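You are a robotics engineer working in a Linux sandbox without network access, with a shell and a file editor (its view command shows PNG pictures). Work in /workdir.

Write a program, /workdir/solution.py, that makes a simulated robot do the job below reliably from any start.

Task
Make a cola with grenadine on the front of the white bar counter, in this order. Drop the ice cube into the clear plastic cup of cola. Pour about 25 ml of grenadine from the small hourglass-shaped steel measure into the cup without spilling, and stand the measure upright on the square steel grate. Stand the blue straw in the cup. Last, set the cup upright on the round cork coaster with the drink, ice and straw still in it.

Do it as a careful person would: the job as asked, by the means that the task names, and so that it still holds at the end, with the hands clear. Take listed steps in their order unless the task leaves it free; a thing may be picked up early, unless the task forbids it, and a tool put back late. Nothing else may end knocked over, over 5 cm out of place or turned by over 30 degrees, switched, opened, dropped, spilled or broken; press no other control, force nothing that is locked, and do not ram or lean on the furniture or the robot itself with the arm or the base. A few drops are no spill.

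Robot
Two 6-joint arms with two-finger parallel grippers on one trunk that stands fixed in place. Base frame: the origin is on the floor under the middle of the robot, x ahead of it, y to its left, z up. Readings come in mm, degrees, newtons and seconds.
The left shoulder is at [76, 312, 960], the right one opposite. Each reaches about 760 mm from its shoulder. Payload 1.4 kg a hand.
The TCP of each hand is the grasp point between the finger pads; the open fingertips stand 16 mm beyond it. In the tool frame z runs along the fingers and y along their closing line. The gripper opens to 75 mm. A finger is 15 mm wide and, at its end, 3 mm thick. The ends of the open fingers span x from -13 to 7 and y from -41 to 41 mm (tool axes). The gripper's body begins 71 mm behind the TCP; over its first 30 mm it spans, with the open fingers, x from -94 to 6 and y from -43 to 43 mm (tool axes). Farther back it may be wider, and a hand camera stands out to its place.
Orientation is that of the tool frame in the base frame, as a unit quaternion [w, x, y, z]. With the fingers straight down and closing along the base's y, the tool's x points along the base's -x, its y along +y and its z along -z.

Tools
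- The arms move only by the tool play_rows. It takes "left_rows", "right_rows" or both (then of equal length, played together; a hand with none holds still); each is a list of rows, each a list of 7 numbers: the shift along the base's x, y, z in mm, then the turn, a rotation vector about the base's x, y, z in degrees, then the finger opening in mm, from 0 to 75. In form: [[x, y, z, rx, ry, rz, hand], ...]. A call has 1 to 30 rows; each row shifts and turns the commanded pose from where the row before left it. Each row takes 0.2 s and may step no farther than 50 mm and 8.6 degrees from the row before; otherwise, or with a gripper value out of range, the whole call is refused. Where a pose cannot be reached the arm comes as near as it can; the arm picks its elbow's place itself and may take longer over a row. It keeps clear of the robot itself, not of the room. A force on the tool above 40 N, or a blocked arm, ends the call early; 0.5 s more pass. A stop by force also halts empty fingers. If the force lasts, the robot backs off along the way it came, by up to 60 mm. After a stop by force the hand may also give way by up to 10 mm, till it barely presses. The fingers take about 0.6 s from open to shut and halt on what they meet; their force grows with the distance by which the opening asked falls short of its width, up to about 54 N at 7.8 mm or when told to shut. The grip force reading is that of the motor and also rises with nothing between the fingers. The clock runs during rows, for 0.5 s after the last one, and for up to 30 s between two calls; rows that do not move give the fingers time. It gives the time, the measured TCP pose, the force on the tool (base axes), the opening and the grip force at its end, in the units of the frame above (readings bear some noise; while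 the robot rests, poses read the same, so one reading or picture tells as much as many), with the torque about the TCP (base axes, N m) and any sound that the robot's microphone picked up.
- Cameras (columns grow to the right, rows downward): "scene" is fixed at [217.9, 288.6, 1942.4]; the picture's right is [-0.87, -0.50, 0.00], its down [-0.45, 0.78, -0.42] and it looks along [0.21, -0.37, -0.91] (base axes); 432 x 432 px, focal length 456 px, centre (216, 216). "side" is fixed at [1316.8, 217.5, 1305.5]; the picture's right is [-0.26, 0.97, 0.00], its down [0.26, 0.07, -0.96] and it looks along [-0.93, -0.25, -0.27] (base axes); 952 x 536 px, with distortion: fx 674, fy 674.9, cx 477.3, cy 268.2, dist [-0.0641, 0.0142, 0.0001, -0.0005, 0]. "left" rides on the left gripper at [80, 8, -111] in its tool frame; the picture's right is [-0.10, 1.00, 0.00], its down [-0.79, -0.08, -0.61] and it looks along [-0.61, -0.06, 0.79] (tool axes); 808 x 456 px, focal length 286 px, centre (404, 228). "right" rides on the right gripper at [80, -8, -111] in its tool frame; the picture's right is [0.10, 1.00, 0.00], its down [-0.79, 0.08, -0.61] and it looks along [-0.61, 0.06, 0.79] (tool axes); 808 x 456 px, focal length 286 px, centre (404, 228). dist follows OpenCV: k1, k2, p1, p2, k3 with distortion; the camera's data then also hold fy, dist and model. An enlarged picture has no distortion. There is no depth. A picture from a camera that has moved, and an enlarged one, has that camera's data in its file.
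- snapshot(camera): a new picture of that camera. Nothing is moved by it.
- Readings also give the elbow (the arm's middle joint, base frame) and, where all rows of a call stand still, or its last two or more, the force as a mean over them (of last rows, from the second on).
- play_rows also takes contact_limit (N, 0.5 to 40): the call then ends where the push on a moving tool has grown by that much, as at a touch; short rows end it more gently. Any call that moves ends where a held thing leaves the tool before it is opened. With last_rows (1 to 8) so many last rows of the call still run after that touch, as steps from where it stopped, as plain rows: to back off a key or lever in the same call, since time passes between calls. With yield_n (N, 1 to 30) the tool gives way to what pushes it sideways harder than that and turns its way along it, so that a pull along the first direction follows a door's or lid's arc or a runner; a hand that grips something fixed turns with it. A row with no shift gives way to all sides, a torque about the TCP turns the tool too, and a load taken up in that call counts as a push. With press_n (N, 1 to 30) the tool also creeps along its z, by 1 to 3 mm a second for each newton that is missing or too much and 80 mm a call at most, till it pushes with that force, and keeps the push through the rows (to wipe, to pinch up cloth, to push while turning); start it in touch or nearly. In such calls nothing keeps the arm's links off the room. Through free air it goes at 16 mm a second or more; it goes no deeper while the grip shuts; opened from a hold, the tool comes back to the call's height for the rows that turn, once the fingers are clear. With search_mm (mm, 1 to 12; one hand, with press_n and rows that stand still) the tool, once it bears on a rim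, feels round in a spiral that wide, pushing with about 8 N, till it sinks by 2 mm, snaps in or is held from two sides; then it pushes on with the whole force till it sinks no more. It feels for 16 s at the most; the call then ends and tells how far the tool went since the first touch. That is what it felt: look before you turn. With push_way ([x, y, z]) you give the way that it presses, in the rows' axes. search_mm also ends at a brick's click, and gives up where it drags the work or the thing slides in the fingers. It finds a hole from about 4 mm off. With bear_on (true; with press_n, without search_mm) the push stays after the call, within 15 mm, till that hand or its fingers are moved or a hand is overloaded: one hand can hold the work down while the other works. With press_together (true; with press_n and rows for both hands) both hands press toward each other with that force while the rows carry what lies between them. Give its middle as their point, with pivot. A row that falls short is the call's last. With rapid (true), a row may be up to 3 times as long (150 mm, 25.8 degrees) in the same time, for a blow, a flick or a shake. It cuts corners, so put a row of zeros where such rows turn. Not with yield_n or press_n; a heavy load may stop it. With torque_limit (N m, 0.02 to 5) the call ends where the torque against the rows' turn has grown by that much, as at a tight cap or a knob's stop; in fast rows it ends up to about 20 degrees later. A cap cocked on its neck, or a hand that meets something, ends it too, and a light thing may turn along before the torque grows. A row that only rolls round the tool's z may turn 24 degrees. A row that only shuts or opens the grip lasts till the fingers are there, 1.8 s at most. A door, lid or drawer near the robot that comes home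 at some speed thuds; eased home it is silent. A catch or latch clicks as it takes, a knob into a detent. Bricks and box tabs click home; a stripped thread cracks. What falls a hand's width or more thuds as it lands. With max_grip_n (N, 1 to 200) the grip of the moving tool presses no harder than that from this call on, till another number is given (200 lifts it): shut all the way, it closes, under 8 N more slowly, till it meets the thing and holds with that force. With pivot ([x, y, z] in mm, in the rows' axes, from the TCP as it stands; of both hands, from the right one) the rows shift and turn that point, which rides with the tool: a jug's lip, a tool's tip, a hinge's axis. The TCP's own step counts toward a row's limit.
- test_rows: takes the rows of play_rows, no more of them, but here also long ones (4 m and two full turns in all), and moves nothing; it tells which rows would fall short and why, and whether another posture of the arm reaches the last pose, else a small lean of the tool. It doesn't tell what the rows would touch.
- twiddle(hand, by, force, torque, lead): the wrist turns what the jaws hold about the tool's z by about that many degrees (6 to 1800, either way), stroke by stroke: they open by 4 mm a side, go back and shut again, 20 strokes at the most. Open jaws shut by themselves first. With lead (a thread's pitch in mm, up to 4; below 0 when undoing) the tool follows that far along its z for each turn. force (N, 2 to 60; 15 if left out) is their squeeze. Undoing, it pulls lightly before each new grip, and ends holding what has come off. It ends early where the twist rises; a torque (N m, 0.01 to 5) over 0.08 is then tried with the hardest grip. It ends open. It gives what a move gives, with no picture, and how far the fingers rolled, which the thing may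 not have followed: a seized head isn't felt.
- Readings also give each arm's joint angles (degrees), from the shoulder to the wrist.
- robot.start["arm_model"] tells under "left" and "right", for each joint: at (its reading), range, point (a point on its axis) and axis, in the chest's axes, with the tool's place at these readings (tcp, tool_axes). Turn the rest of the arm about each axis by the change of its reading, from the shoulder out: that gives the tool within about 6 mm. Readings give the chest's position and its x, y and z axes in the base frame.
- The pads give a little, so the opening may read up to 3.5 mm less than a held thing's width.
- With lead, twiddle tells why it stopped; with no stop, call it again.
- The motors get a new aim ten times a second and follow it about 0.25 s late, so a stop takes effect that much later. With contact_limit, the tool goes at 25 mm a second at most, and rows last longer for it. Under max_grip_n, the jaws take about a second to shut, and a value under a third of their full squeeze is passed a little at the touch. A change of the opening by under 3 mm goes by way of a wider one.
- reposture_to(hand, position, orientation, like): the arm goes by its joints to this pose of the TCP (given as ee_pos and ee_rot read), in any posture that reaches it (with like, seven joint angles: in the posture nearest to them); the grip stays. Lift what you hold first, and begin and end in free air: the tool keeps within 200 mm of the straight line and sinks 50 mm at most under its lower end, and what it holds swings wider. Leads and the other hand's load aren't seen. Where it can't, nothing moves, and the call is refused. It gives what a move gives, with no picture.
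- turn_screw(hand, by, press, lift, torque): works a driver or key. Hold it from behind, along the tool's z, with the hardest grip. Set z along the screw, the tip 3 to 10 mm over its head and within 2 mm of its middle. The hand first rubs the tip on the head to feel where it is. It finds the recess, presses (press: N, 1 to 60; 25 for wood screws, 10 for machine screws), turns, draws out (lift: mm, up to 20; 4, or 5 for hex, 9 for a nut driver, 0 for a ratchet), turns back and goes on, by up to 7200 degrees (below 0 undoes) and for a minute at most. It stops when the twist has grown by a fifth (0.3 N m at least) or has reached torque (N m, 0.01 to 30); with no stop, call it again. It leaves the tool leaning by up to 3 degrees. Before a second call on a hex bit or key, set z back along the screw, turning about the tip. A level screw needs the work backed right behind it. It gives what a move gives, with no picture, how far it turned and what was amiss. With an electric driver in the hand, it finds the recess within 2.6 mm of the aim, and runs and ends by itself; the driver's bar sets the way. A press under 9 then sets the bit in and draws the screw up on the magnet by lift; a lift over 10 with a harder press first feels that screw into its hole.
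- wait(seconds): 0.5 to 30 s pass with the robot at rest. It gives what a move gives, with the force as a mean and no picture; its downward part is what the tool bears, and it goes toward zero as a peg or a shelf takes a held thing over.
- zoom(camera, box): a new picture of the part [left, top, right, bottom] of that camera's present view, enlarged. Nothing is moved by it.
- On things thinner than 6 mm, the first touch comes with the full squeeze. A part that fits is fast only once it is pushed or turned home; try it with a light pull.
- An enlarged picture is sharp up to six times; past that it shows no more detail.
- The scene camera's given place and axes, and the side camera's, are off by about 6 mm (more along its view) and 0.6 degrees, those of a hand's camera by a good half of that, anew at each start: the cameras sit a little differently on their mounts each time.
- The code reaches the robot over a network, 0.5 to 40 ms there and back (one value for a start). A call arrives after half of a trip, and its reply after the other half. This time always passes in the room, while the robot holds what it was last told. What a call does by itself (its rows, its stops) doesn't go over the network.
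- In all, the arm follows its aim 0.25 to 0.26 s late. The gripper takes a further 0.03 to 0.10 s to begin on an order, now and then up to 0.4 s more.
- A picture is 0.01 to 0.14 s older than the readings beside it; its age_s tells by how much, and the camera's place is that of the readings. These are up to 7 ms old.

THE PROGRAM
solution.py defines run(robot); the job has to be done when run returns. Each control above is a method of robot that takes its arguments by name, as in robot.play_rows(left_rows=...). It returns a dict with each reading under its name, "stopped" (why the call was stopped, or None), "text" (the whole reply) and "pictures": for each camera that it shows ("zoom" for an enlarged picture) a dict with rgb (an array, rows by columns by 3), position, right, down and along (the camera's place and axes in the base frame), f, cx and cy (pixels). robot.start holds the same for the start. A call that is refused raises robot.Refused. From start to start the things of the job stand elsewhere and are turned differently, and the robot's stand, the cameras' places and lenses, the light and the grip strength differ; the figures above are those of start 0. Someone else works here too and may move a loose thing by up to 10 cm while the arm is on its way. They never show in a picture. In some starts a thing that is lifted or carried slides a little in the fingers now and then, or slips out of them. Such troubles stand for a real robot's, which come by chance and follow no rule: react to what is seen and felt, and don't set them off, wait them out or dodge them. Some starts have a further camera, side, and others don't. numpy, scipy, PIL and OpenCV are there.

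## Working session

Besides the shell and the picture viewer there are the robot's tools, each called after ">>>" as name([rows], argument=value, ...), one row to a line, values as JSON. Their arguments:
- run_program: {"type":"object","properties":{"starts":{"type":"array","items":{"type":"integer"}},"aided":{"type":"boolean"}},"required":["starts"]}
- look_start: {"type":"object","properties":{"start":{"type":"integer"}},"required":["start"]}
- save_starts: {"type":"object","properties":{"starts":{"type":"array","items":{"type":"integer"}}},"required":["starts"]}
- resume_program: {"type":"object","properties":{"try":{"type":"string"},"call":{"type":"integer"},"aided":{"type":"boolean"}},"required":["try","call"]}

Start 0 reads:
time: 0.0
left_ee_pos: [238.5, 461.4, 1034.3]
left_ee_rot: [0.004, -0.001, 1.0, 0.0]
left_contact_force: [-1.1, -0.4, 0.1]
left_moment: [0.01, -0.05, -0.01]
left_gripper_width: 75.1
left_grip_force: 0.1
left_joint angles: [-36.2, 1.4, 0.0, 90.7, 87.5, 89.7, -36.1]
left_elbow: [82.3, 315.1, 1223.7]
right_ee_pos: [294.3, -376.6, 884.6]
right_ee_rot: [0.004, -0.006, 1.0, 0.001]
right_contact_force: [0.7, -0.7, -0.1]
right_moment: [0.02, -0.01, -0.03]
right_gripper_width: 75.0
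right_grip_force: 0.0
right_joint angles: [-15.4, 7.3, 0.0, 119.0, 53.3, 89.8, -16.1]
right_elbow: [111.7, -315.3, 1221.6]
chest position: [0.0, -0.1, 960.1]
chest axes: [[1.0, 0.0, 0.0], [0.0, 1.0, 0.0], [0.0, 0.0, 1.0]]
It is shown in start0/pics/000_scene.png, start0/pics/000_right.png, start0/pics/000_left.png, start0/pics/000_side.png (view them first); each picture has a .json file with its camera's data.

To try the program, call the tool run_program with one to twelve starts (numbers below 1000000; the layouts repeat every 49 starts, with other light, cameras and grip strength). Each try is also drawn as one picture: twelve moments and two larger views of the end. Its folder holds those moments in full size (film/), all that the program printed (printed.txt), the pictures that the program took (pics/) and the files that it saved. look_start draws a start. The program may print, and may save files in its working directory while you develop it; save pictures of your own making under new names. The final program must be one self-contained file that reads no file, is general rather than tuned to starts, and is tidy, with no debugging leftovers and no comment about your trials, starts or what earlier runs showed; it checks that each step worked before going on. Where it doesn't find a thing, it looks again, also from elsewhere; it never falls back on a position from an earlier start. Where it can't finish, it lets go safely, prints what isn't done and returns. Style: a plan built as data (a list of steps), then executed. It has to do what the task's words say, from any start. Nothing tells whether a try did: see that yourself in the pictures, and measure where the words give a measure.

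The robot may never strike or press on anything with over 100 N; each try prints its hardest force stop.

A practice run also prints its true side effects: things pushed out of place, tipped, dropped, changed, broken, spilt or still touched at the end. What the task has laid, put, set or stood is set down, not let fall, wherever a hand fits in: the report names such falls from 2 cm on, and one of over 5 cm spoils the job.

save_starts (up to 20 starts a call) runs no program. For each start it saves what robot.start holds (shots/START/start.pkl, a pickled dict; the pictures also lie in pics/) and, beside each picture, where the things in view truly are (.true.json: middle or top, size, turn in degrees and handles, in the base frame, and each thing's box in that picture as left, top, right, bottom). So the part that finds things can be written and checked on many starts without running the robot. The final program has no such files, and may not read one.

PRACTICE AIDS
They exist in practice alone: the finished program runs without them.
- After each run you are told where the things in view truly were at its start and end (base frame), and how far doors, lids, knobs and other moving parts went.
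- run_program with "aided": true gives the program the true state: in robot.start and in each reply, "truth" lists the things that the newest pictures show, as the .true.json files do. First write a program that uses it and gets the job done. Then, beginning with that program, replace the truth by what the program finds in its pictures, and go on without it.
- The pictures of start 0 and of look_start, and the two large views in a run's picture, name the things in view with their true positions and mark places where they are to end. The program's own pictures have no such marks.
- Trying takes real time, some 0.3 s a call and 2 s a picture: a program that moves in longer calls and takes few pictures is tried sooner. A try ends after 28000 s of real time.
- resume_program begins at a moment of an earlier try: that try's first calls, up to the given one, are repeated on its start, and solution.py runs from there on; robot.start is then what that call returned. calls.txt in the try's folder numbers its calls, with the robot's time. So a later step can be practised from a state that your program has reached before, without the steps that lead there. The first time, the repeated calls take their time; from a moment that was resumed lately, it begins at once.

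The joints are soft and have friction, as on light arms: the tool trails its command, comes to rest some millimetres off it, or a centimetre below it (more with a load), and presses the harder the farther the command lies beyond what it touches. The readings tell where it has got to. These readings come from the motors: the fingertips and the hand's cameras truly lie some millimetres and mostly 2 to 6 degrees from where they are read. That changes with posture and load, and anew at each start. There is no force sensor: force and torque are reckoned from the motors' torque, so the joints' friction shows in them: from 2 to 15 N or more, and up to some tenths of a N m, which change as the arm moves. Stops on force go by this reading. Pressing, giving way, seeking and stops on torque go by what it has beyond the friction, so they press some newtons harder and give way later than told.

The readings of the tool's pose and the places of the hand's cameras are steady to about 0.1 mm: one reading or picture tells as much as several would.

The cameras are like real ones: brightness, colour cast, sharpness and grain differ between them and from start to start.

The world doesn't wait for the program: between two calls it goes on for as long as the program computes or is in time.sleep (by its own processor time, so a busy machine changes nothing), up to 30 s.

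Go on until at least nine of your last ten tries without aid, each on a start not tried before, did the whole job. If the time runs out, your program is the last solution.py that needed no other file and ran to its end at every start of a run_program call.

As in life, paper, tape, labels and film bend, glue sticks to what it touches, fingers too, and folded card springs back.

```bash
cd /workdir; ls -laR . | head -50; cat start0/pics/*.json; nproc; free -g; python3 -c "import sys, numpy, scipy, cv2, PIL; print(sys.version, numpy.__version__, scipy.__version__, cv2.__version__, PIL.__version__)"; pip list 2>/dev/null
```

```text
.:
total 16
drwxr-xr-x  4 agent agent 4096 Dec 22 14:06 .
drwxr-xr-x 22 root  root  4096 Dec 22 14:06 ..
drwxr-xr-x  2 agent agent 4096 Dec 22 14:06 pics
drwxr-xr-x  3 agent agent 4096 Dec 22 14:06 start0

./pics:
total 8
drwxr-xr-x 2 agent agent 4096 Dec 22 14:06 .
drwxr-xr-x 4 agent agent 4096 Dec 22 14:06 ..

./start0:
total 12
drwxr-xr-x 3 agent agent 4096 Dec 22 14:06 .
drwxr-xr-x 4 agent agent 4096 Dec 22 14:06 ..
drwxr-xr-x 2 agent agent 4096 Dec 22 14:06 pics

./start0/pics:
total 1572
drwxr-xr-x 2 agent agent   4096 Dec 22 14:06 .
drwxr-xr-x 3 agent agent   4096 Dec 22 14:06 ..
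-rw-r--r-- 1 agent agent    195 Jan  1  1970 000_left.json
-rw-r--r-- 1 agent agent 378603 Jan  1  1970 000_left.png
-rw-r--r-- 1 agent agent    195 Jan  1  1970 000_right.json
-rw-r--r-- 1 agent agent 407273 Jan  1  1970 000_right.png
-rw-r--r-- 1 agent agent    197 Jan  1  1970 000_scene.json
-rw-r--r-- 1 agent agent 239331 Jan  1  1970 000_scene.png
-rw-r--r-- 1 agent agent    274 Jan  1  1970 000_side.json
-rw-r--r-- 1 agent agent 548899 Jan  1  1970 000_side.png
{"position": [157.0, 469.3, 1144.9], "right": [0.0967, 0.9953, -0.0001], "down": [0.7825, -0.076, 0.618], "along": [0.6152, -0.0598, -0.7862], "f": 286.4, "cx": 404.0, "cy": 228.0, "age_s": 0.02}{"position": [213.0, -385.3, 995.9], "right": [-0.1094, 0.994, 0.0007], "down": [0.7814, 0.0856, 0.6181], "along": [0.6144, 0.0682, -0.7861], "f": 286.4, "cx": 404.0, "cy": 228.0, "age_s": 0.023}{"position": [217.9, 288.6, 1942.4], "right": [-0.8655, -0.5008, 0.0], "down": [-0.4534, 0.7836, -0.4247], "along": [0.2127, -0.3676, -0.9053], "f": 455.5, "cx": 216.0, "cy": 216.0, "age_s": 0.041}{"position": [1316.8, 217.5, 1305.5], "right": [-0.2554, 0.9668, 0.0], "down": [0.2644, 0.0698, -0.9619], "along": [-0.93, -0.2456, -0.2734], "f": 674.0, "cx": 477.3, "cy": 268.2, "fy": 674.9, "dist": [-0.0641, 0.0142, 0.0001, -0.0005, 0], "model": "radial", "age_s": 0.027}2
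               total        used        free      shared  buff/cache   available
Mem:               3           0           3           0           0           3
Swap:              0           0           0
3.13.15 (main, Aug  5 2026, 12:25:43) [GCC 15.3.0] 2.3.5 1.16.1 4.12.0 12.3.0
```

View /workdir/start0/pics/000_scene.png

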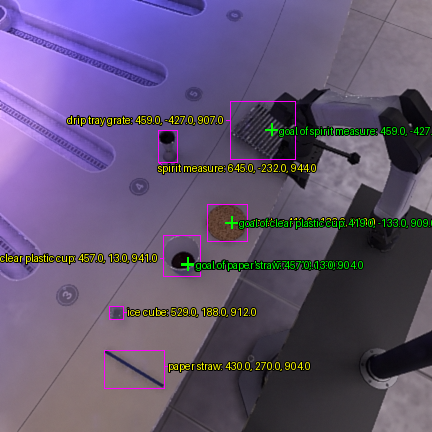

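View /workdir/start0/pics/000_side.png

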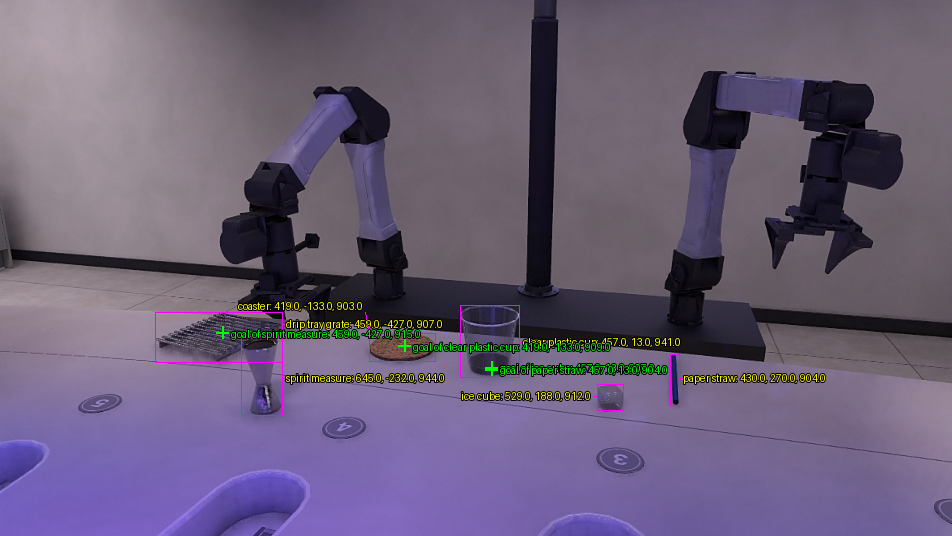

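View /workdir/start0/pics/000_right.png

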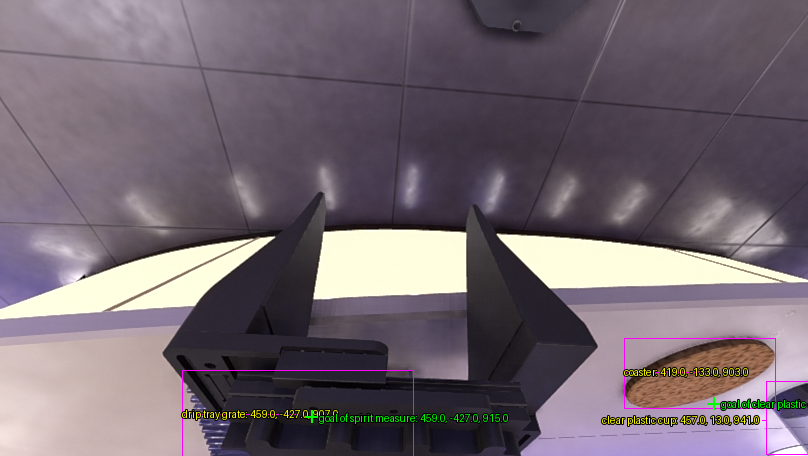

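View /workdir/start0/pics/000_left.png

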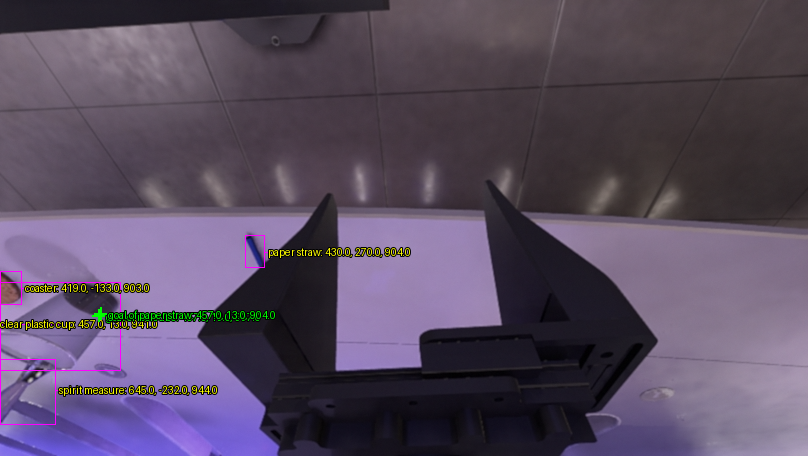

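>>> save_starts(starts=[0,1,2,3,4,5,6,7,8,9,10,11,12,13,14,15,16,17,18,19])

```text
shots/0: start.pkl, pics/000_scene.true.json, pics/000_right.true.json, pics/000_left.true.json, pics/000_side.true.json
shots/1: start.pkl, pics/000_scene.true.json, pics/000_right.true.json, pics/000_left.true.json, pics/000_side.true.json
shots/2: start.pkl, pics/000_scene.true.json, pics/000_right.true.json, pics/000_left.true.json, pics/000_side.true.json
shots/3: start.pkl, pics/000_scene.true.json, pics/000_right.true.json, pics/000_left.true.json, pics/000_side.true.json
shots/4: start.pkl, pics/000_scene.true.json, pics/000_right.true.json, pics/000_left.true.json, pics/000_side.true.json
shots/5: start.pkl, pics/000_scene.true.json, pics/000_right.true.json, pics/000_left.true.json, pics/000_side.true.json
shots/6: start.pkl, pics/000_scene.true.json, pics/000_right.true.json, pics/000_left.true.json, pics/000_side.true.json
shots/7: start.pkl, pics/000_scene.true.json, pics/000_right.true.json, pics/000_left.true.json, pics/000_side.true.json
shots/8: start.pkl, pics/000_scene.true.json, pics/000_right.true.json, pics/000_left.true.json, pics/000_side.true.json
shots/9: start.pkl, pics/000_scene.true.json, pics/000_right.true.json, pics/000_left.true.json, pics/000_side.true.json
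shots/10: start.pkl, pics/000_scene.true.json, pics/000_right.true.json, pics/000_left.true.json, pics/000_side.true.json
shots/11: start.pkl, pics/000_scene.true.json, pics/000_right.true.json, pics/000_left.true.json, pics/000_side.true.json
shots/12: start.pkl, pics/000_scene.true.json, pics/000_right.true.json, pics/000_left.true.json, pics/000_side.true.json
shots/13: start.pkl, pics/000_scene.true.json, pics/000_right.true.json, pics/000_left.true.json, pics/000_side.true.json
shots/14: start.pkl, pics/000_scene.true.json, pics/000_right.true.json, pics/000_left.true.json, pics/000_side.true.json
shots/15: start.pkl, pics/000_scene.true.json, pics/000_right.true.json, pics/000_left.true.json, pics/000_side.true.json
shots/16: start.pkl, pics/000_scene.true.json, pics/000_right.true.json, pics/000_left.true.json, pics/000_side.true.json
shots/17: start.pkl, pics/000_scene.true.json, pics/000_right.true.json, pics/000_left.true.json, pics/000_side.true.json
shots/18: start.pkl, pics/000_scene.true.json, pics/000_right.true.json, pics/000_left.true.json, pics/000_side.true.json
shots/19: start.pkl, pics/000_scene.true.json, pics/000_right.true.json, pics/000_left.true.json, pics/000_side.true.json
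```

```bash
cd /workdir; ls shots/0 shots/0/pics; cat shots/0/pics/000_scene.true.json; echo; python3 -c "
import pickle, numpy as np
d=pickle.load(open('shots/0/start.pkl','rb'))
for k,v in d.items():
    if k=='pictures':
        for c,p in v.items(): print(c,{a:(b if a!='rgb' else b.shape) for a,b in p.items()})
    else: print(k,repr(v))
"
```

```text
shots/0:
pics
start.pkl

shots/0/pics:
000_left.json
000_left.png
000_left.true.json
000_right.json
000_right.png
000_right.true.json
000_scene.json
000_scene.png
000_scene.true.json
000_side.json
000_side.png
000_side.true.json
{"time_s": 0.0, "things": [{"name": "ice cube", "centre": [529.0, 188.0, 912.0], "size": [26.0, 26.0, 24.0], "yaw": 29.0, "tilt": 0, "foot_top_z": [900.0, 924.0], "box": [109, 306, 123, 319]}, {"name": "clear plastic cup", "centre": [457.0, 13.0, 941.0], "size": [82.0, 80.0, 82.0], "yaw": 21.0, "tilt": 0, "foot_top_z": [900.0, 982.0], "box": [163, 235, 200, 276]}, {"name": "spirit measure", "centre": [645.0, -232.0, 944.0], "size": [44.0, 42.0, 88.0], "yaw": -151.0, "tilt": 0, "foot_top_z": [900.0, 988.0], "box": [158, 130, 177, 162]}, {"name": "drip tray grate", "centre": [459.0, -427.0, 907.0], "size": [136.0, 136.0, 14.0], "yaw": -10.0, "tilt": 0, "foot_top_z": [900.0, 914.0], "box": [230, 101, 295, 159]}, {"name": "paper straw", "centre": [430.0, 270.0, 904.0], "size": [7.0, 7.0, 150.0], "yaw": -90.0, "tilt": 90, "foot_top_z": [900.0, 907.0], "box": [104, 350, 164, 388]}, {"name": "cup lane", "top": [457.0, 13.0, 904.0], "size": [39.0, 39.0], "yaw": 21.0}, {"name": "coaster", "centre": [419.0, -133.0, 903.0], "size": [100.0, 100.0, 6.0], "yaw": -37.0, "tilt": 0, "foot_top_z": [900.0, 906.0], "box": [207, 204, 247, 241]}]}
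stopped None
text 'time: 0.0\nleft_ee_pos: [238.5, 461.4, 1034.3]\nleft_ee_rot: [0.004, -0.001, 1.0, 0.0]\nleft_contact_force: [-1.1, -0.4, 0.1]\nleft_moment: [0.01, -0.05, -0.01]\nleft_gripper_width: 75.1\nleft_grip_force: 0.1\nleft_joint angles: [-36.2, 1.4, 0.0, 90.7, 87.5, 89.7, -36.1]\nleft_elbow: [82.3, 315.1, 1223.7]\nright_ee_pos: [294.3, -376.6, 884.6]\nright_ee_rot: [0.004, -0.006, 1.0, 0.001]\nright_contact_force: [0.7, -0.7, -0.1]\nright_moment: [0.02, -0.01, -0.03]\nright_gripper_width: 75.0\nright_grip_force: 0.0\nright_joint angles: [-15.4, 7.3, 0.0, 119.0, 53.3, 89.8, -16.1]\nright_elbow: [111.7, -315.3, 1221.6]\nchest position: [0.0, -0.1, 960.1]\nchest axes: [[1.0, 0.0, 0.0], [0.0, 1.0, 0.0], [0.0, 0.0, 1.0]]'
time 0.0
left_ee_pos [238.5, 461.4, 1034.3]
left_ee_rot [0.004, -0.001, 1.0, 0.0]
left_contact_force [-1.1, -0.4, 0.1]
left_moment [0.01, -0.05, -0.01]
left_gripper_width 75.1
left_grip_force 0.1
left_joint angles [-36.2, 1.4, 0.0, 90.7, 87.5, 89.7, -36.1]
left_elbow [82.3, 315.1, 1223.7]
right_ee_pos [294.3, -376.6, 884.6]
right_ee_rot [0.004, -0.006, 1.0, 0.001]
right_contact_force [0.7, -0.7, -0.1]
right_moment [0.02, -0.01, -0.03]
right_gripper_width 75.0
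right_grip_force 0.0
right_joint angles [-15.4, 7.3, 0.0, 119.0, 53.3, 89.8, -16.1]
right_elbow [111.7, -315.3, 1221.6]
chest position [0.0, -0.1, 960.1]
chest axes [[1.0, 0.0, 0.0], [0.0, 1.0, 0.0], [0.0, 0.0, 1.0]]
scene {'position': array([ 217.9,  288.6, 1942.4]), 'right': array([-0.8655, -0.5008,  0.    ]), 'down': array([-0.4534,  0.7836, -0.4247]), 'along': array([ 0.2127, -0.3676, -0.9053]), 'f': 455.5, 'cx': 216.0, 'cy': 216.0, 'age_s': 0.041, 'rgb': (432, 432, 3)}
right {'position': array([ 213. , -385.3,  995.9]), 'right': array([-1.094e-01,  9.940e-01,  7.000e-04]), 'down': array([0.7814, 0.0856, 0.6181]), 'along': array([ 0.6144,  0.0682, -0.7861]), 'f': 286.4, 'cx': 404.0, 'cy': 228.0, 'age_s': 0.023, 'rgb': (456, 808, 3)}
left {'position': array([ 157. ,  469.3, 1144.9]), 'right': array([ 9.670e-02,  9.953e-01, -1.000e-04]), 'down': array([ 0.7825, -0.076 ,  0.618 ]), 'along': array([ 0.6152, -0.0598, -0.7862]), 'f': 286.4, 'cx': 404.0, 'cy': 228.0, 'age_s': 0.02, 'rgb': (456, 808, 3)}
side {'position': array([1316.8,  217.5, 1305.5]), 'right': array([-0.2554,  0.9668,  0.    ]), 'down': array([ 0.2644,  0.0698, -0.9619]), 'along': array([-0.93  , -0.2456, -0.2734]), 'f': 674.0, 'cx': 477.3, 'cy': 268.2, 'fy': 674.9, 'dist': array([-0.0641,  0.0142,  0.0001, -0.0005,  0.    ]), 'model': 'radial', 'age_s': 0.027, 'rgb': (536, 952, 3)}
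arm_model {'left': {'at': [-36.17, 1.36, 0.0, 90.75, 87.51, 89.67, -36.1], 'range': [[-148.0, 173.0], [-88.0, 118.0], [0.0, 0.0], [2.0, 175.0], [-88.0, 88.0], [2.0, 178.0], [-118.0, 118.0]], 'point': [[60.0, 300.0, -40.9], [76.2, 311.8, 0.0], [76.2, 311.8, 0.0], [81.2, 315.5, 263.9], [280.6, 461.3, 314.9], [312.9, 484.9, 241.2], [281.3, 461.6, 205.6]], 'axis': [[0.0, 0.0, -1.0], [-0.5902, 0.8073, 0.0], [0.0, 0.0, 0.0], [-0.5902, 0.8073, 0.0], [-0.5902, 0.8073, 0.0], [0.8073, 0.5902, 0.0067], [-0.0088, 0.0007, 1.0]], 'slides': [False, False, False, False, False, False, False], 'tcp': [238.5, 461.4, 74.2], 'tool_axes': [[-1.0, -0.0011, -0.0088], [-0.0011, 1.0, -0.0007], [0.0088, -0.0007, -1.0]]}, 'right': {'at': [-15.38, 7.29, 0.0, 118.99, 53.26, 89.79, -16.09], 'range': [[-148.0, 173.0], [-88.0, 118.0], [0.0, 0.0], [2.0, 175.0], [-88.0, 88.0], [2.0, 178.0], [-118.0, 118.0]], 'point': [[60.0, -300.0, -40.9], [79.3, -305.3, 0.0], [79.3, -305.3, 0.0], [111.6, -314.2, 261.9], [336.2, -376.0, 165.2], [374.9, -386.6, 91.6], [337.1, -376.1, 56.0]], 'axis': [[0.0, 0.0, 1.0], [0.2653, 0.9642, 0.0], [0.0, 0.0, 0.0], [0.2653, 0.9642, 0.0], [0.2653, 0.9642, 0.0], [-0.9642, 0.2652, -0.008], [0.0087, 0.0014, -1.0]], 'slides': [False, False, False, False, False, False, False], 'tcp': [294.3, -376.5, -75.4], 'tool_axes': [[-0.9999, -0.0124, -0.0087], [-0.0124, 0.9999, 0.0013], [0.0087, 0.0014, -1.0]]}}
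```

>>> save_starts(starts=[20,21,22,23,24,25,26,27,28,29,30,31,32,33,34,35,36,37,38,39])

```text
shots/20: start.pkl, pics/000_scene.true.json, pics/000_right.true.json, pics/000_left.true.json, pics/000_side.true.json
shots/21: start.pkl, pics/000_scene.true.json, pics/000_right.true.json, pics/000_left.true.json, pics/000_side.true.json
shots/22: start.pkl, pics/000_scene.true.json, pics/000_right.true.json, pics/000_left.true.json, pics/000_side.true.json
shots/23: start.pkl, pics/000_scene.true.json, pics/000_right.true.json, pics/000_left.true.json, pics/000_side.true.json
shots/24: start.pkl, pics/000_scene.true.json, pics/000_right.true.json, pics/000_left.true.json, pics/000_side.true.json
shots/25: start.pkl, pics/000_scene.true.json, pics/000_right.true.json, pics/000_left.true.json, pics/000_side.true.json
shots/26: start.pkl, pics/000_scene.true.json, pics/000_right.true.json, pics/000_left.true.json, pics/000_side.true.json
shots/27: start.pkl, pics/000_scene.true.json, pics/000_right.true.json, pics/000_left.true.json, pics/000_side.true.json
shots/28: start.pkl, pics/000_scene.true.json, pics/000_right.true.json, pics/000_left.true.json, pics/000_side.true.json
shots/29: start.pkl, pics/000_scene.true.json, pics/000_right.true.json, pics/000_left.true.json, pics/000_side.true.json
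shots/30: start.pkl, pics/000_scene.true.json, pics/000_right.true.json, pics/000_left.true.json, pics/000_side.true.json
shots/31: start.pkl, pics/000_scene.true.json, pics/000_right.true.json, pics/000_left.true.json, pics/000_side.true.json
shots/32: start.pkl, pics/000_scene.true.json, pics/000_right.true.json, pics/000_left.true.json, pics/000_side.true.json
shots/33: start.pkl, pics/000_scene.true.json, pics/000_right.true.json, pics/000_left.true.json, pics/000_side.true.json
shots/34: start.pkl, pics/000_scene.true.json, pics/000_right.true.json, pics/000_left.true.json, pics/000_side.true.json
shots/35: start.pkl, pics/000_scene.true.json, pics/000_right.true.json, pics/000_left.true.json, pics/000_side.true.json
shots/36: start.pkl, pics/000_scene.true.json, pics/000_right.true.json, pics/000_left.true.json, pics/000_side.true.json
shots/37: start.pkl, pics/000_scene.true.json, pics/000_right.true.json, pics/000_left.true.json, pics/000_side.true.json
shots/38: start.pkl, pics/000_scene.true.json, pics/000_right.true.json, pics/000_left.true.json, pics/000_side.true.json
shots/39: start.pkl, pics/000_scene.true.json, pics/000_right.true.json, pics/000_left.true.json, pics/000_side.true.json
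```

>>> save_starts(starts=[40,41,42,43,44,45,46,47,48,49,50,51,52,53,54,55,56,57,58,59])

```text
shots/40: start.pkl, pics/000_scene.true.json, pics/000_right.true.json, pics/000_left.true.json, pics/000_side.true.json
shots/41: start.pkl, pics/000_scene.true.json, pics/000_right.true.json, pics/000_left.true.json, pics/000_side.true.json
shots/42: start.pkl, pics/000_scene.true.json, pics/000_right.true.json, pics/000_left.true.json, pics/000_side.true.json
shots/43: start.pkl, pics/000_scene.true.json, pics/000_right.true.json, pics/000_left.true.json, pics/000_side.true.json
shots/44: start.pkl, pics/000_scene.true.json, pics/000_right.true.json, pics/000_left.true.json, pics/000_side.true.json
shots/45: start.pkl, pics/000_scene.true.json, pics/000_right.true.json, pics/000_left.true.json, pics/000_side.true.json
shots/46: start.pkl, pics/000_scene.true.json, pics/000_right.true.json, pics/000_left.true.json, pics/000_side.true.json
shots/47: start.pkl, pics/000_scene.true.json, pics/000_right.true.json, pics/000_left.true.json, pics/000_side.true.json
shots/48: start.pkl, pics/000_scene.true.json, pics/000_right.true.json, pics/000_left.true.json, pics/000_side.true.json
shots/49: start.pkl, pics/000_scene.true.json, pics/000_right.true.json, pics/000_left.true.json, pics/000_side.true.json
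shots/50: start.pkl, pics/000_scene.true.json, pics/000_right.true.json, pics/000_left.true.json, pics/000_side.true.json
shots/51: start.pkl, pics/000_scene.true.json, pics/000_right.true.json, pics/000_left.true.json, pics/000_side.true.json
shots/52: start.pkl, pics/000_scene.true.json, pics/000_right.true.json, pics/000_left.true.json, pics/000_side.true.json
shots/53: start.pkl, pics/000_scene.true.json, pics/000_right.true.json, pics/000_left.true.json, pics/000_side.true.json
shots/54: start.pkl, pics/000_scene.true.json, pics/000_right.true.json, pics/000_left.true.json, pics/000_side.true.json
shots/55: start.pkl, pics/000_scene.true.json, pics/000_right.true.json, pics/000_left.true.json, pics/000_side.true.json
shots/56: start.pkl, pics/000_scene.true.json, pics/000_right.true.json, pics/000_left.true.json, pics/000_side.true.json
shots/57: start.pkl, pics/000_scene.true.json, pics/000_right.true.json, pics/000_left.true.json, pics/000_side.true.json
shots/58: start.pkl, pics/000_scene.true.json, pics/000_right.true.json, pics/000_left.true.json, pics/000_side.true.json
shots/59: start.pkl, pics/000_scene.true.json, pics/000_right.true.json, pics/000_left.true.json, pics/000_side.true.json
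```

```bash
cd /workdir; mkdir -p dev; cat > dev/summ.py <<'E'
import pickle, json, numpy as np, glob
for s in range(60):
    d=pickle.load(open(f'shots/{s}/start.pkl','rb'))
    th={}
    for f in glob.glob(f'shots/{s}/pics/*.true.json'):
        for t in json.load(open(f))['things']:
            th[t['name']]=t
    o=f"{s:2d} {'S' if 'side' in d['pictures'] else '-'} "
    for n in ['ice cube','clear plastic cup','spirit measure','drip tray grate','paper straw','coaster']:
        t=th.get(n)
        o+= f"{n.split()[-1][:4]}({t['centre'][0]:.0f},{t['centre'][1]:.0f},{t['centre'][2]:.0f};{t['yaw']:.0f}) " if t else f'{n}:None '
    o+=str(set(th)-{'ice cube','clear plastic cup','spirit measure','drip tray grate','paper straw','coaster','cup lane'} or '')
    print(o)
print()
for s in range(60):
    d=pickle.load(open(f'shots/{s}/start.pkl','rb'))
    th={}
    for f in glob.glob(f'shots/{s}/pics/*.true.json'):
        for t in json.load(open(f))['things']:
            th[t['name']]=t
    p=d['pictures']['scene']
    print(s,[tuple(int(x) for x in th[n]['size']) for n in ['ice cube','clear plastic cup','spirit measure','drip tray grate','paper straw','coaster'] if n in th], d['chest position'][2], p['position'],p['f'],d['left_ee_pos'],d['right_ee_pos'])
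E
python3 dev/summ.py
```

```text
 0 S cube(529,188,912;29) cup(457,13,941;21) meas(645,-232,944;-151) grat(459,-427,907;-10) stra(430,270,904;-90) coas(419,-133,903;-37) 
 1 S cube(661,227,912;-36) cup(653,101,941;-35) meas(657,-92,944;-30) grat(523,-269,907;-94) stra(530,370,904;-90) coas(519,-1,903;91) 
 2 S cube(583,139,912;63) cup(491,23,941;160) meas(649,-133,944;23) grat(495,-335,907;5) stra(430,320,904;-90) coas(426,-124,903;-159) 
 3 S cube(516,387,912;-45) cup(618,204,941;-146) meas(577,7,944;159) grat(576,-188,907;120) stra(430,470,904;-90) coas(435,34,903;109) 
 4 S cube(420,191,912;-46) cup(496,104,941;94) meas(662,-278,944;34) grat(432,-411,907;-113) stra(430,270,904;-90) coas(515,-157,903;108) 
 5 S cube(519,112,912;51) cup(493,-27,941;-39) meas(575,-220,944;-51) grat(468,-367,907;-161) stra(430,270,904;-90) coas(422,-182,903;-64) 
 6 S cube(544,238,912;142) cup(463,99,941;-150) meas(576,-64,944;108) grat(554,-295,907;103) stra(430,270,904;-90) coas(452,-140,903;2) 
 7 S cube(613,181,912;-135) cup(590,-22,941;-71) meas(686,-172,944;-163) grat(494,-305,907;-85) stra(430,270,904;-90) coas(467,-119,903;92) 
 8 S cube(573,-48,912;-80) cup(562,-135,941;-134) meas(522,-245,944;-79) grat(648,-382,907;-8) stra(430,220,904;-90) coas(394,-223,903;58) 
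 9 S cube(490,199,912;-54) cup(576,37,941;-19) meas(670,-194,944;64) grat(597,-312,907;0) stra(430,270,904;-90) coas(475,-173,903;-82) 
10 S cube(545,26,912;86) cup(452,-41,941;-90) meas(657,-221,944;-122) grat(483,-476,907;157) stra(430,220,904;-90) coas(498,-266,903;60) 
11 S cube(626,142,912;-152) cup(639,-73,941;22) meas(663,-345,944;15) grat(415,-455,907;-11) stra(430,170,904;-90) coas(382,-229,903;169) 
12 S cube(424,152,912;-92) cup(472,60,941;-5) meas(564,-135,944;-142) grat(567,-415,907;116) stra(430,270,904;-90) coas(444,-172,903;-23) 
13 S cube(659,107,913;-80) cup(557,-67,941;-21) meas(652,-285,944;-153) grat(508,-414,907;28) stra(430,170,904;-90) coas(416,-171,903;-135) 
14 S cube(594,192,912;-80) cup(578,69,941;55) meas(581,-78,944;138) grat(639,-343,907;63) stra(430,270,904;-90) coas(448,-77,903;-44) 
15 S cube(605,79,912;152) cup(488,-14,941;-94) meas(577,-29,944;118) grat(527,-422,907;121) stra(430,270,904;-90) coas(583,-142,903;-63) 
16 S cube(695,161,912;125) cup(592,124,941;-76) meas(714,-299,944;-88) grat(544,-396,907;-167) stra(530,270,904;-90) coas(550,-121,903;153) 
17 S cube(399,151,912;28) cup(575,52,941;-97) meas(657,-239,944;-52) grat(530,-424,907;0) stra(430,270,904;-90) coas(486,-118,903;57) 
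18 S cube(675,363,912;67) cup(473,327,941;-174) meas(589,50,944;36) grat(658,-121,907;128) stra(430,470,904;-90) coas(468,81,903;1) 
19 S cube(629,-9,912;-41) cup(498,13,941;-58) meas(692,-170,944;23) grat(638,-288,907;173) stra(530,270,904;-90) coas(564,-122,903;171) 
20 S cube(399,262,912;-87) cup(502,80,941;172) meas(679,-121,944;8) grat(523,-252,907;-8) stra(430,370,904;-90) coas(568,-49,903;-86) 
21 S cube(582,215,912;-148) cup(507,32,941;37) meas(563,-121,944;-172) grat(562,-330,907;153) stra(430,270,904;-90) coas(436,-102,903;-89) 
22 S cube(511,196,912;-64) cup(529,65,941;96) meas(665,-181,944;-86) grat(549,-317,907;128) stra(430,270,904;-90) coas(533,-63,903;97) 
23 S cube(425,219,912;-146) cup(575,-16,941;84) meas(519,-182,944;95) grat(556,-310,907;-84) stra(430,270,904;-90) coas(395,-121,903;-166) 
24 S cube(744,63,912;98) cup(641,174,941;-107) meas(648,-11,944;140) grat(640,-393,907;40) stra(580,320,904;-90) coas(545,-84,903;87) 
25 S cube(607,22,912;153) cup(525,-98,941;62) meas(570,-214,944;174) grat(589,-404,907;-19) stra(430,170,904;-90) coas(382,-138,903;6) 
26 S cube(517,78,912;50) cup(601,-64,941;-23) meas(672,-193,944;-121) grat(524,-452,907;-2) stra(430,270,904;-90) coas(463,-147,903;62) 
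27 S cube(591,241,912;-12) cup(473,35,941;71) meas(590,-125,944;14) grat(620,-301,907;-54) stra(430,270,904;-90) coas(399,-117,903;-46) 
28 S cube(641,-23,912;162) cup(440,-22,941;-11) meas(610,-236,944;-121) grat(482,-383,907;-21) stra(430,170,904;-90) coas(501,-158,903;109) 
29 S cube(595,16,912;116) cup(436,-37,941;92) meas(640,-57,944;-12) grat(621,-309,907;38) stra(430,270,904;-90) coas(434,-149,903;98) 
30 S cube(545,213,912;50) cup(523,-15,941;154) meas(711,-56,944;92) grat(579,-329,907;140) stra(530,270,904;-90) coas(546,-149,903;-170) 
31 S cube(408,206,912;-2) cup(640,118,941;-120) meas(642,-161,944;2) grat(493,-301,907;-147) stra(430,370,904;-90) coas(422,-23,903;-105) 
32 S cube(421,65,912;-137) cup(547,29,941;-123) meas(655,-236,944;116) grat(435,-278,907;-76) stra(430,270,904;-90) coas(551,-109,903;-85) 
33 S cube(753,192,912;-150) cup(554,241,941;-89) meas(620,68,944;79) grat(815,-140,907;74) stra(580,420,904;-90) coas(531,-32,903;98) 
34 S cube(714,330,912;-76) cup(524,298,941;177) meas(730,250,944;112) grat(711,5,907;36) stra(530,570,904;-90) coas(510,123,903;1) 
35 S cube(427,-24,912;-88) cup(459,-116,941;21) meas(670,-340,944;2) grat(514,-451,907;35) stra(430,170,904;-90) coas(490,-265,903;83) 
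36 S cube(707,256,912;-80) cup(523,33,941;26) meas(712,-160,944;173) grat(691,-358,907;-59) stra(530,270,904;-90) coas(493,-205,903;83) 
37 S cube(626,-54,912;96) cup(499,-132,941;178) meas(596,-363,944;-65) grat(447,-488,907;168) stra(380,120,904;-90) coas(346,-192,903;165) 
38 S cube(668,-83,912;63) cup(555,-76,941;163) meas(695,-259,944;-133) grat(515,-388,907;153) stra(530,170,904;-90) coas(502,-217,903;-76) 
39 S cube(756,-11,912;-158) cup(553,7,941;46) meas(643,-158,944;-3) grat(661,-502,907;73) stra(580,220,904;-90) coas(543,-242,903;102) 
40 S cube(513,150,912;-42) cup(556,19,941;-155) meas(664,-69,945;153) grat(603,-303,907;125) stra(430,270,904;-90) coas(423,-161,903;-114) 
41 S cube(612,350,912;-112) cup(531,218,941;-163) meas(708,62,944;-1) grat(621,-249,907;80) stra(580,420,904;-90) coas(541,41,903;-61) 
42 S cube(463,187,912;124) cup(437,34,941;164) meas(566,-134,944;-17) grat(625,-305,907;123) stra(430,270,904;-90) coas(394,-160,903;-86) 
43 S cube(635,153,912;72) cup(599,-29,941;61) meas(635,-161,944;137) grat(521,-385,907;180) stra(430,270,904;-90) coas(409,-65,903;8) 
44 S cube(460,8,912;124) cup(533,11,941;-93) meas(647,-194,944;-128) grat(476,-389,907;-118) stra(430,270,904;-90) coas(520,-178,903;108) 
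45 S cube(632,53,912;46) cup(568,-84,941;165) meas(452,-345,944;85) grat(589,-421,907;138) stra(430,170,904;-90) coas(398,-173,903;155) 
46 S cube(720,53,912;13) cup(563,64,941;-27) meas(720,-104,944;-140) grat(700,-319,907;155) stra(580,320,904;-90) coas(548,-100,903;-144) 
47 S cube(483,118,912;-49) cup(485,-58,941;-81) meas(457,-358,944;65) grat(587,-474,907;110) stra(430,170,904;-90) coas(580,-190,903;-39) 
48 S cube(631,59,912;-90) cup(553,32,941;0) meas(708,-196,944;-19) grat(614,-375,907;69) stra(580,320,904;-90) coas(574,-133,903;-110) 
49 S cube(529,188,912;29) cup(457,13,941;21) meas(645,-232,944;-151) grat(459,-427,907;-10) stra(430,270,904;-90) coas(419,-133,903;-37) 
50 S cube(661,227,912;-36) cup(653,101,941;-35) meas(657,-92,944;-30) grat(523,-269,907;-94) stra(530,370,904;-90) coas(519,-1,903;91) 
51 S cube(583,139,912;63) cup(491,23,941;160) meas(649,-133,944;23) grat(495,-335,907;5) stra(430,320,904;-90) coas(426,-124,903;-159) 
52 S cube(516,387,912;-45) cup(618,204,941;-146) meas(577,7,944;159) grat(576,-188,907;120) stra(430,470,904;-90) coas(435,34,903;109) 
53 S cube(420,191,912;-46) cup(496,104,941;94) meas(662,-278,944;34) grat(432,-410,907;-113) stra(430,270,904;-90) coas(515,-157,903;108) 
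54 S cube(519,112,912;51) cup(493,-27,941;-39) meas(575,-220,944;-51) grat(468,-367,907;-161) stra(430,270,904;-90) coas(422,-182,903;-64) 
55 S cube(544,238,912;142) cup(463,99,941;-150) meas(576,-64,944;108) grat(554,-295,907;103) stra(430,270,904;-90) coas(452,-140,903;2) 
56 S cube(613,181,912;-135) cup(590,-22,941;-71) meas(686,-172,944;-163) grat(494,-305,907;-85) stra(430,270,904;-90) coas(467,-119,903;92) 
57 S cube(573,-48,912;-80) cup(562,-135,941;-134) meas(522,-245,944;-79) grat(648,-382,907;-8) stra(430,220,904;-90) coas(394,-223,903;58) 
58 S cube(490,199,912;-54) cup(576,37,941;-19) meas(670,-194,944;64) grat(597,-312,907;0) stra(430,270,904;-90) coas(475,-173,903;-82) 
59 S cube(545,26,912;86) cup(452,-41,941;-90) meas(657,-221,944;-122) grat(483,-476,907;157) stra(430,220,904;-90) coas(498,-266,903;60) 

0 [(26, 26, 24), (82, 80, 82), (44, 42, 88), (136, 136, 14), (7, 7, 150), (100, 100, 6)] 960.1 [ 217.9  288.6 1942.4] 455.5 [238.5, 461.4, 1034.3] [294.3, -376.6, 884.6]
1 [(26, 26, 24), (82, 80, 82), (44, 42, 88), (136, 136, 14), (7, 7, 150), (100, 100, 6)] 960.0 [ 473.7  164.6 1891.4] 415.5 [305.4, 300.3, 885.0] [397.5, -297.0, 884.7]
2 [(26, 26, 24), (82, 80, 82), (44, 42, 88), (136, 136, 14), (7, 7, 150), (100, 100, 6)] 959.9 [ 311.6  -52.4 1975. ] 395.0 [236.3, 463.1, 1034.4] [292.8, -378.9, 884.7]
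3 [(26, 26, 24), (82, 80, 82), (44, 42, 88), (136, 136, 14), (7, 7, 150), (100, 100, 6)] 960.1 [4.0400e+02 1.1000e+00 1.9591e+03] 398.4 [238.2, 461.3, 1034.2] [306.5, -300.2, 884.4]
4 [(26, 26, 24), (82, 80, 82), (44, 42, 88), (136, 136, 14), (7, 7, 150), (100, 100, 6)] 960.1 [ 590.2 -347.8 1948.8] 419.8 [236.9, 463.6, 1034.8] [296.5, -376.7, 885.8]
5 [(26, 26, 24), (82, 80, 82), (44, 42, 88), (136, 136, 14), (7, 7, 150), (100, 100, 6)] 959.9 [ 430.6  286.2 1965.6] 468.5 [238.2, 461.5, 1034.3] [293.3, -378.3, 884.6]
6 [(26, 26, 24), (82, 80, 82), (44, 42, 88), (136, 136, 14), (7, 7, 150), (100, 100, 6)] 960.0 [ 183.9 -140.5 1948.8] 378.4 [236.6, 463.2, 1034.4] [292.2, -377.6, 884.2]
7 [(26, 26, 24), (82, 80, 82), (44, 42, 88), (136, 136, 14), (7, 7, 150), (100, 100, 6)] 959.9 [ 396.1  -49.6 1974.9] 353.2 [238.7, 464.9, 1034.8] [293.9, -376.6, 884.7]
8 [(26, 26, 24), (82, 80, 82), (44, 42, 88), (136, 136, 14), (7, 7, 150), (100, 100, 6)] 959.9 [ 236.9 -113.8 2006.7] 408.2 [292.4, 376.6, 885.0] [293.8, -378.6, 884.5]
9 [(26, 26, 24), (82, 80, 82), (44, 42, 88), (136, 136, 14), (7, 7, 150), (100, 100, 6)] 960.3 [ 359.   199.9 1974.3] 469.7 [236.9, 462.9, 1034.5] [291.7, -375.7, 883.8]
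10 [(26, 26, 24), (82, 80, 82), (44, 42, 88), (136, 136, 14), (7, 7, 150), (100, 100, 6)] 959.9 [ 474.8 -255.7 2015.5] 492.6 [292.1, 378.8, 885.0] [292.7, -378.4, 884.6]
11 [(26, 26, 24), (82, 80, 82), (44, 42, 88), (136, 136, 14), (7, 7, 150), (100, 100, 6)] 960.1 [ 474.3  179.7 2328.2] 593.5 [292.6, 377.6, 884.3] [290.2, -376.6, 884.6]
12 [(26, 26, 24), (82, 80, 82), (44, 42, 88), (136, 136, 14), (7, 7, 150), (100, 100, 6)] 959.9 [ 548.1  250.6 2018.4] 487.1 [236.4, 462.8, 1034.4] [292.2, -378.0, 884.4]
13 [(26, 26, 24), (82, 80, 82), (44, 42, 88), (136, 136, 14), (7, 7, 150), (100, 100, 6)] 960.1 [ 472.    78.6 1989.6] 505.3 [292.2, 378.4, 884.3] [292.3, -377.5, 884.4]
14 [(26, 26, 24), (82, 80, 82), (44, 42, 88), (136, 136, 14), (7, 7, 150), (100, 100, 6)] 960.0 [ 333.9  164.6 2028.1] 469.8 [236.3, 462.4, 1034.3] [291.1, -376.6, 884.6]
15 [(26, 26, 24), (82, 80, 82), (44, 42, 88), (136, 136, 14), (7, 7, 150), (100, 100, 6)] 960.0 [  58.7   -4.1 1967.6] 346.7 [236.5, 462.3, 1034.2] [293.2, -377.8, 884.8]
16 [(26, 26, 24), (82, 80, 82), (44, 42, 88), (136, 136, 14), (7, 7, 150), (100, 100, 6)] 959.9 [ 586.9  -33.3 1975.4] 409.8 [305.8, 300.4, 886.1] [397.9, -302.7, 885.3]
17 [(26, 26, 24), (82, 80, 82), (44, 42, 88), (136, 136, 14), (7, 7, 150), (100, 100, 6)] 960.0 [ 431.9 -279.1 1996. ] 473.4 [236.8, 463.3, 1034.7] [294.2, -376.1, 884.6]
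18 [(26, 26, 24), (82, 80, 82), (44, 42, 88), (136, 136, 14), (7, 7, 150), (100, 100, 6)] 960.1 [ 593.8  375.1 1916.5] 446.8 [238.9, 464.6, 1034.9] [306.4, -299.5, 884.1]
19 [(26, 26, 24), (82, 80, 82), (44, 42, 88), (136, 136, 14), (7, 7, 150), (100, 100, 6)] 959.9 [ 328.   221.9 1881.1] 464.3 [307.2, 300.3, 885.6] [398.7, -297.8, 884.8]
20 [(26, 26, 24), (82, 80, 82), (44, 42, 88), (136, 136, 14), (7, 7, 150), (100, 100, 6)] 960.0 [ 260.9   94.8 1944.7] 431.5 [237.6, 461.1, 1032.5] [297.3, -246.4, 884.6]
21 [(26, 26, 24), (82, 80, 82), (44, 42, 88), (136, 136, 14), (7, 7, 150), (100, 100, 6)] 959.9 [ 143.4 -242.1 1944.3] 389.1 [238.3, 464.8, 1034.6] [292.1, -377.5, 884.7]
22 [(26, 26, 24), (82, 80, 82), (44, 42, 88), (136, 136, 14), (7, 7, 150), (100, 100, 6)] 960.0 [ 165.1  240.  1924.8] 498.8 [236.7, 463.0, 1034.6] [292.0, -377.2, 884.6]
23 [(26, 26, 24), (82, 80, 82), (44, 42, 88), (136, 136, 14), (7, 7, 150), (100, 100, 6)] 960.0 [ 547.6  221.3 1937.4] 447.6 [291.4, 375.2, 889.9] [293.5, -375.6, 884.6]
24 [(26, 26, 24), (82, 80, 82), (44, 42, 88), (136, 136, 14), (7, 7, 150), (100, 100, 6)] 960.0 [ 494.8 -164.7 1979.1] 458.2 [397.0, 299.6, 884.9] [397.6, -301.8, 884.4]
25 [(26, 26, 24), (82, 80, 82), (44, 42, 88), (136, 136, 14), (7, 7, 150), (100, 100, 6)] 960.0 [ 348.8   87.1 2022.4] 491.8 [292.1, 377.5, 885.0] [294.2, -378.2, 884.3]
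26 [(26, 26, 24), (82, 80, 82), (44, 42, 88), (136, 136, 14), (7, 7, 150), (100, 100, 6)] 960.0 [ 846.2  -37.2 1968.1] 455.4 [236.7, 462.2, 1034.2] [293.2, -378.3, 884.5]
27 [(26, 26, 24), (82, 80, 82), (44, 42, 88), (136, 136, 14), (7, 7, 150), (100, 100, 6)] 960.1 [ 128.    34.8 1990.9] 397.9 [236.7, 462.3, 1034.4] [292.6, -378.3, 884.6]
28 [(26, 26, 24), (82, 80, 82), (44, 42, 88), (136, 136, 14), (7, 7, 150), (100, 100, 6)] 960.0 [ 133.1 -154.7 1927. ] 407.7 [292.1, 375.6, 883.9] [292.5, -377.8, 884.5]
29 [(26, 26, 24), (82, 80, 82), (44, 42, 88), (136, 136, 14), (7, 7, 150), (100, 100, 6)] 960.0 [ 536.2  156.7 2022.7] 519.4 [236.5, 462.9, 1034.6] [293.7, -378.2, 884.7]
30 [(26, 26, 24), (82, 80, 82), (44, 42, 88), (136, 136, 14), (7, 7, 150), (100, 100, 6)] 959.9 [ 426.6 -194.8 1939.6] 503.9 [302.7, 302.3, 891.7] [397.4, -301.9, 885.6]
31 [(26, 26, 24), (82, 80, 82), (44, 42, 88), (136, 136, 14), (7, 7, 150), (100, 100, 6)] 960.1 [ 381.9 -118.3 1970.7] 409.1 [236.9, 462.8, 1034.4] [300.0, -243.8, 884.5]
32 [(26, 26, 24), (82, 80, 82), (44, 42, 88), (136, 136, 14), (7, 7, 150), (100, 100, 6)] 959.9 [  83.1  -25.3 1911.9] 371.9 [236.1, 458.5, 1035.0] [293.2, -378.3, 884.6]
33 [(26, 26, 24), (82, 80, 82), (44, 42, 88), (136, 136, 14), (7, 7, 150), (100, 100, 6)] 959.9 [ 414.5  118.1 1931.3] 460.3 [396.0, 301.9, 886.9] [397.8, -300.3, 884.3]
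34 [(26, 26, 24), (82, 80, 82), (44, 42, 88), (136, 136, 14), (7, 7, 150), (100, 100, 6)] 960.0 [ 744.8  313.9 1958. ] 481.2 [308.3, 297.9, 885.1] [396.9, -299.9, 884.3]
35 [(26, 26, 24), (82, 80, 82), (44, 42, 88), (136, 136, 14), (7, 7, 150), (100, 100, 6)] 960.0 [ 422.2   12.4 2011.6] 478.3 [292.2, 378.4, 885.3] [293.4, -376.0, 884.3]
36 [(26, 26, 24), (82, 80, 82), (44, 42, 88), (136, 136, 14), (7, 7, 150), (100, 100, 6)] 960.1 [ 242.2  -32.7 1947.8] 451.8 [306.6, 298.3, 886.2] [394.9, -299.6, 885.9]
37 [(26, 26, 24), (82, 80, 82), (44, 42, 88), (136, 136, 14), (7, 7, 150), (100, 100, 6)] 960.1 [  71.1   86.1 2292.1] 593.5 [307.3, 300.2, 1032.7] [236.6, -463.3, 1034.6]
38 [(26, 26, 24), (82, 80, 82), (44, 42, 88), (136, 136, 14), (7, 7, 150), (100, 100, 6)] 960.0 [ 167.5 -120.7 1909.5] 437.6 [305.1, 300.1, 886.3] [307.3, -300.1, 884.9]
39 [(26, 26, 24), (82, 80, 82), (44, 42, 88), (136, 136, 14), (7, 7, 150), (100, 100, 6)] 960.0 [ 535.7 -363.1 1991.8] 430.2 [399.0, 302.0, 885.7] [398.1, -302.7, 884.5]
40 [(26, 26, 24), (82, 80, 82), (44, 42, 88), (136, 136, 14), (7, 7, 150), (100, 100, 6)] 960.0 [ 410.3 -193.1 1976. ] 543.8 [289.3, 375.8, 891.0] [293.3, -375.5, 884.3]
41 [(26, 26, 24), (82, 80, 82), (44, 42, 88), (136, 136, 14), (7, 7, 150), (100, 100, 6)] 960.0 [ 283.5  422.1 1970.4] 504.7 [256.4, 595.0, 881.6] [399.1, -299.6, 884.4]
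42 [(26, 26, 24), (82, 80, 82), (44, 42, 88), (136, 136, 14), (7, 7, 150), (100, 100, 6)] 959.9 [ 209.3   25.9 2016.3] 390.0 [236.5, 463.0, 1034.8] [293.4, -379.0, 884.4]
43 [(26, 26, 24), (82, 80, 82), (44, 42, 88), (136, 136, 14), (7, 7, 150), (100, 100, 6)] 960.0 [ 196.8 -141.6 1946.2] 401.7 [288.9, 374.6, 887.7] [293.4, -378.9, 884.6]
44 [(26, 26, 24), (82, 80, 82), (44, 42, 88), (136, 136, 14), (7, 7, 150), (100, 100, 6)] 960.0 [ 364.4  194.6 1995. ] 450.2 [236.8, 462.9, 1034.8] [289.9, -374.8, 884.4]
45 [(26, 26, 24), (82, 80, 82), (44, 42, 88), (136, 136, 14), (7, 7, 150), (100, 100, 6)] 960.0 [ 227.7  277.4 1963.1] 483.6 [289.4, 376.7, 889.8] [292.7, -378.0, 884.5]
46 [(26, 26, 24), (82, 80, 82), (44, 42, 88), (136, 136, 14), (7, 7, 150), (100, 100, 6)] 960.0 [ 558.2 -354.3 1913.8] 468.7 [397.6, 302.6, 884.6] [397.4, -302.8, 883.5]
47 [(26, 26, 24), (82, 80, 82), (44, 42, 88), (136, 136, 14), (7, 7, 150), (100, 100, 6)] 960.1 [ 179.2   93.3 1989.1] 395.1 [294.9, 376.9, 886.2] [293.0, -376.6, 884.3]
48 [(26, 26, 24), (82, 80, 82), (44, 42, 88), (136, 136, 14), (7, 7, 150), (100, 100, 6)] 960.2 [ 398.2 -341.6 1911. ] 505.6 [396.8, 300.3, 885.2] [397.2, -301.2, 884.4]
49 [(26, 26, 24), (82, 80, 82), (44, 42, 88), (136, 136, 14), (7, 7, 150), (100, 100, 6)] 960.1 [ 310.2  226.2 1979. ] 434.0 [236.9, 462.9, 1034.8] [294.3, -376.5, 884.6]
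50 [(26, 26, 24), (82, 80, 82), (44, 42, 88), (136, 136, 14), (7, 7, 150), (100, 100, 6)] 960.0 [ 203.4  127.6 1847. ] 470.0 [305.0, 301.0, 885.0] [397.7, -297.3, 884.9]
51 [(26, 26, 24), (82, 80, 82), (44, 42, 88), (136, 136, 14), (7, 7, 150), (100, 100, 6)] 960.0 [ 105.9   34.6 1928.2] 356.9 [236.1, 463.4, 1034.6] [292.8, -378.6, 884.7]
52 [(26, 26, 24), (82, 80, 82), (44, 42, 88), (136, 136, 14), (7, 7, 150), (100, 100, 6)] 959.9 [ 336.6  -96.4 1939.5] 414.2 [238.3, 461.2, 1034.1] [306.4, -300.2, 884.5]
53 [(26, 26, 24), (82, 80, 82), (44, 42, 88), (136, 136, 14), (7, 7, 150), (100, 100, 6)] 960.0 [ 638.5  104.  1988.4] 432.9 [236.8, 463.7, 1034.8] [294.8, -378.1, 885.1]
54 [(26, 26, 24), (82, 80, 82), (44, 42, 88), (136, 136, 14), (7, 7, 150), (100, 100, 6)] 960.0 [ 608.8  238.5 1953.6] 516.3 [238.1, 461.4, 1034.5] [293.2, -378.3, 884.2]
55 [(26, 26, 24), (82, 80, 82), (44, 42, 88), (136, 136, 14), (7, 7, 150), (100, 100, 6)] 960.0 [  74.4  -27.1 1929.8] 370.6 [236.7, 462.9, 1034.5] [292.8, -375.3, 884.2]
56 [(26, 26, 24), (82, 80, 82), (44, 42, 88), (136, 136, 14), (7, 7, 150), (100, 100, 6)] 960.0 [ 187.7  -63.2 1934.8] 364.6 [240.1, 463.3, 1034.3] [293.7, -379.1, 884.6]
57 [(26, 26, 24), (82, 80, 82), (44, 42, 88), (136, 136, 14), (7, 7, 150), (100, 100, 6)] 960.0 [  78.7   68.2 1955.2] 507.7 [291.8, 377.0, 885.1] [293.7, -379.0, 884.6]
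58 [(26, 26, 24), (82, 80, 82), (44, 42, 88), (136, 136, 14), (7, 7, 150), (100, 100, 6)] 959.9 [ 813.1   53.2 1925. ] 477.2 [236.9, 462.7, 1034.6] [291.9, -375.7, 883.8]
59 [(26, 26, 24), (82, 80, 82), (44, 42, 88), (136, 136, 14), (7, 7, 150), (100, 100, 6)] 959.9 [  82.5   10.7 1951.2] 433.2 [293.0, 377.3, 885.0] [292.7, -378.9, 884.7]
```

```bash
cd /workdir; cat > dev/mont.py <<'E'
import pickle, numpy as np, sys
from PIL import Image, ImageDraw
def mont(cam, starts, cols, out, sc=1):
    ims=[]
    for s in starts:
        d=pickle.load(open(f'shots/{s}/start.pkl','rb'))
        im=Image.fromarray(d['pictures'][cam]['rgb']); print(s,im.size, end='; ')
        im=im.resize((int(im.width*sc),int(im.height*sc)))
        ImageDraw.Draw(im).text((3,3),str(s),fill=(255,255,0)); ims.append(im)
    w=max(i.width for i in ims);h=max(i.height for i in ims)
    M=Image.new('RGB',(w*cols,h*((len(ims)+cols-1)//cols)))
    for k,i in enumerate(ims): M.paste(i,(k%cols*w,k//cols*h))
    M.save(out)
mont('scene',range(0,12),4,'dev/m_scene.png')
mont('side',range(1,13),3,'dev/m_side.png',0.6)
E
python3 dev/mont.py
```

```text
0 (432, 432); 1 (432, 432); 2 (432, 432); 3 (432, 432); 4 (432, 432); 5 (432, 432); 6 (432, 432); 7 (432, 432); 8 (432, 432); 9 (432, 432); 10 (432, 432); 11 (432, 432); 1 (952, 536); 2 (952, 536); 3 (952, 536); 4 (952, 536); 5 (952, 536); 6 (952, 536); 7 (952, 536); 8 (952, 536); 9 (952, 536); 10 (952, 536); 11 (952, 536); 12 (952, 536); 
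```

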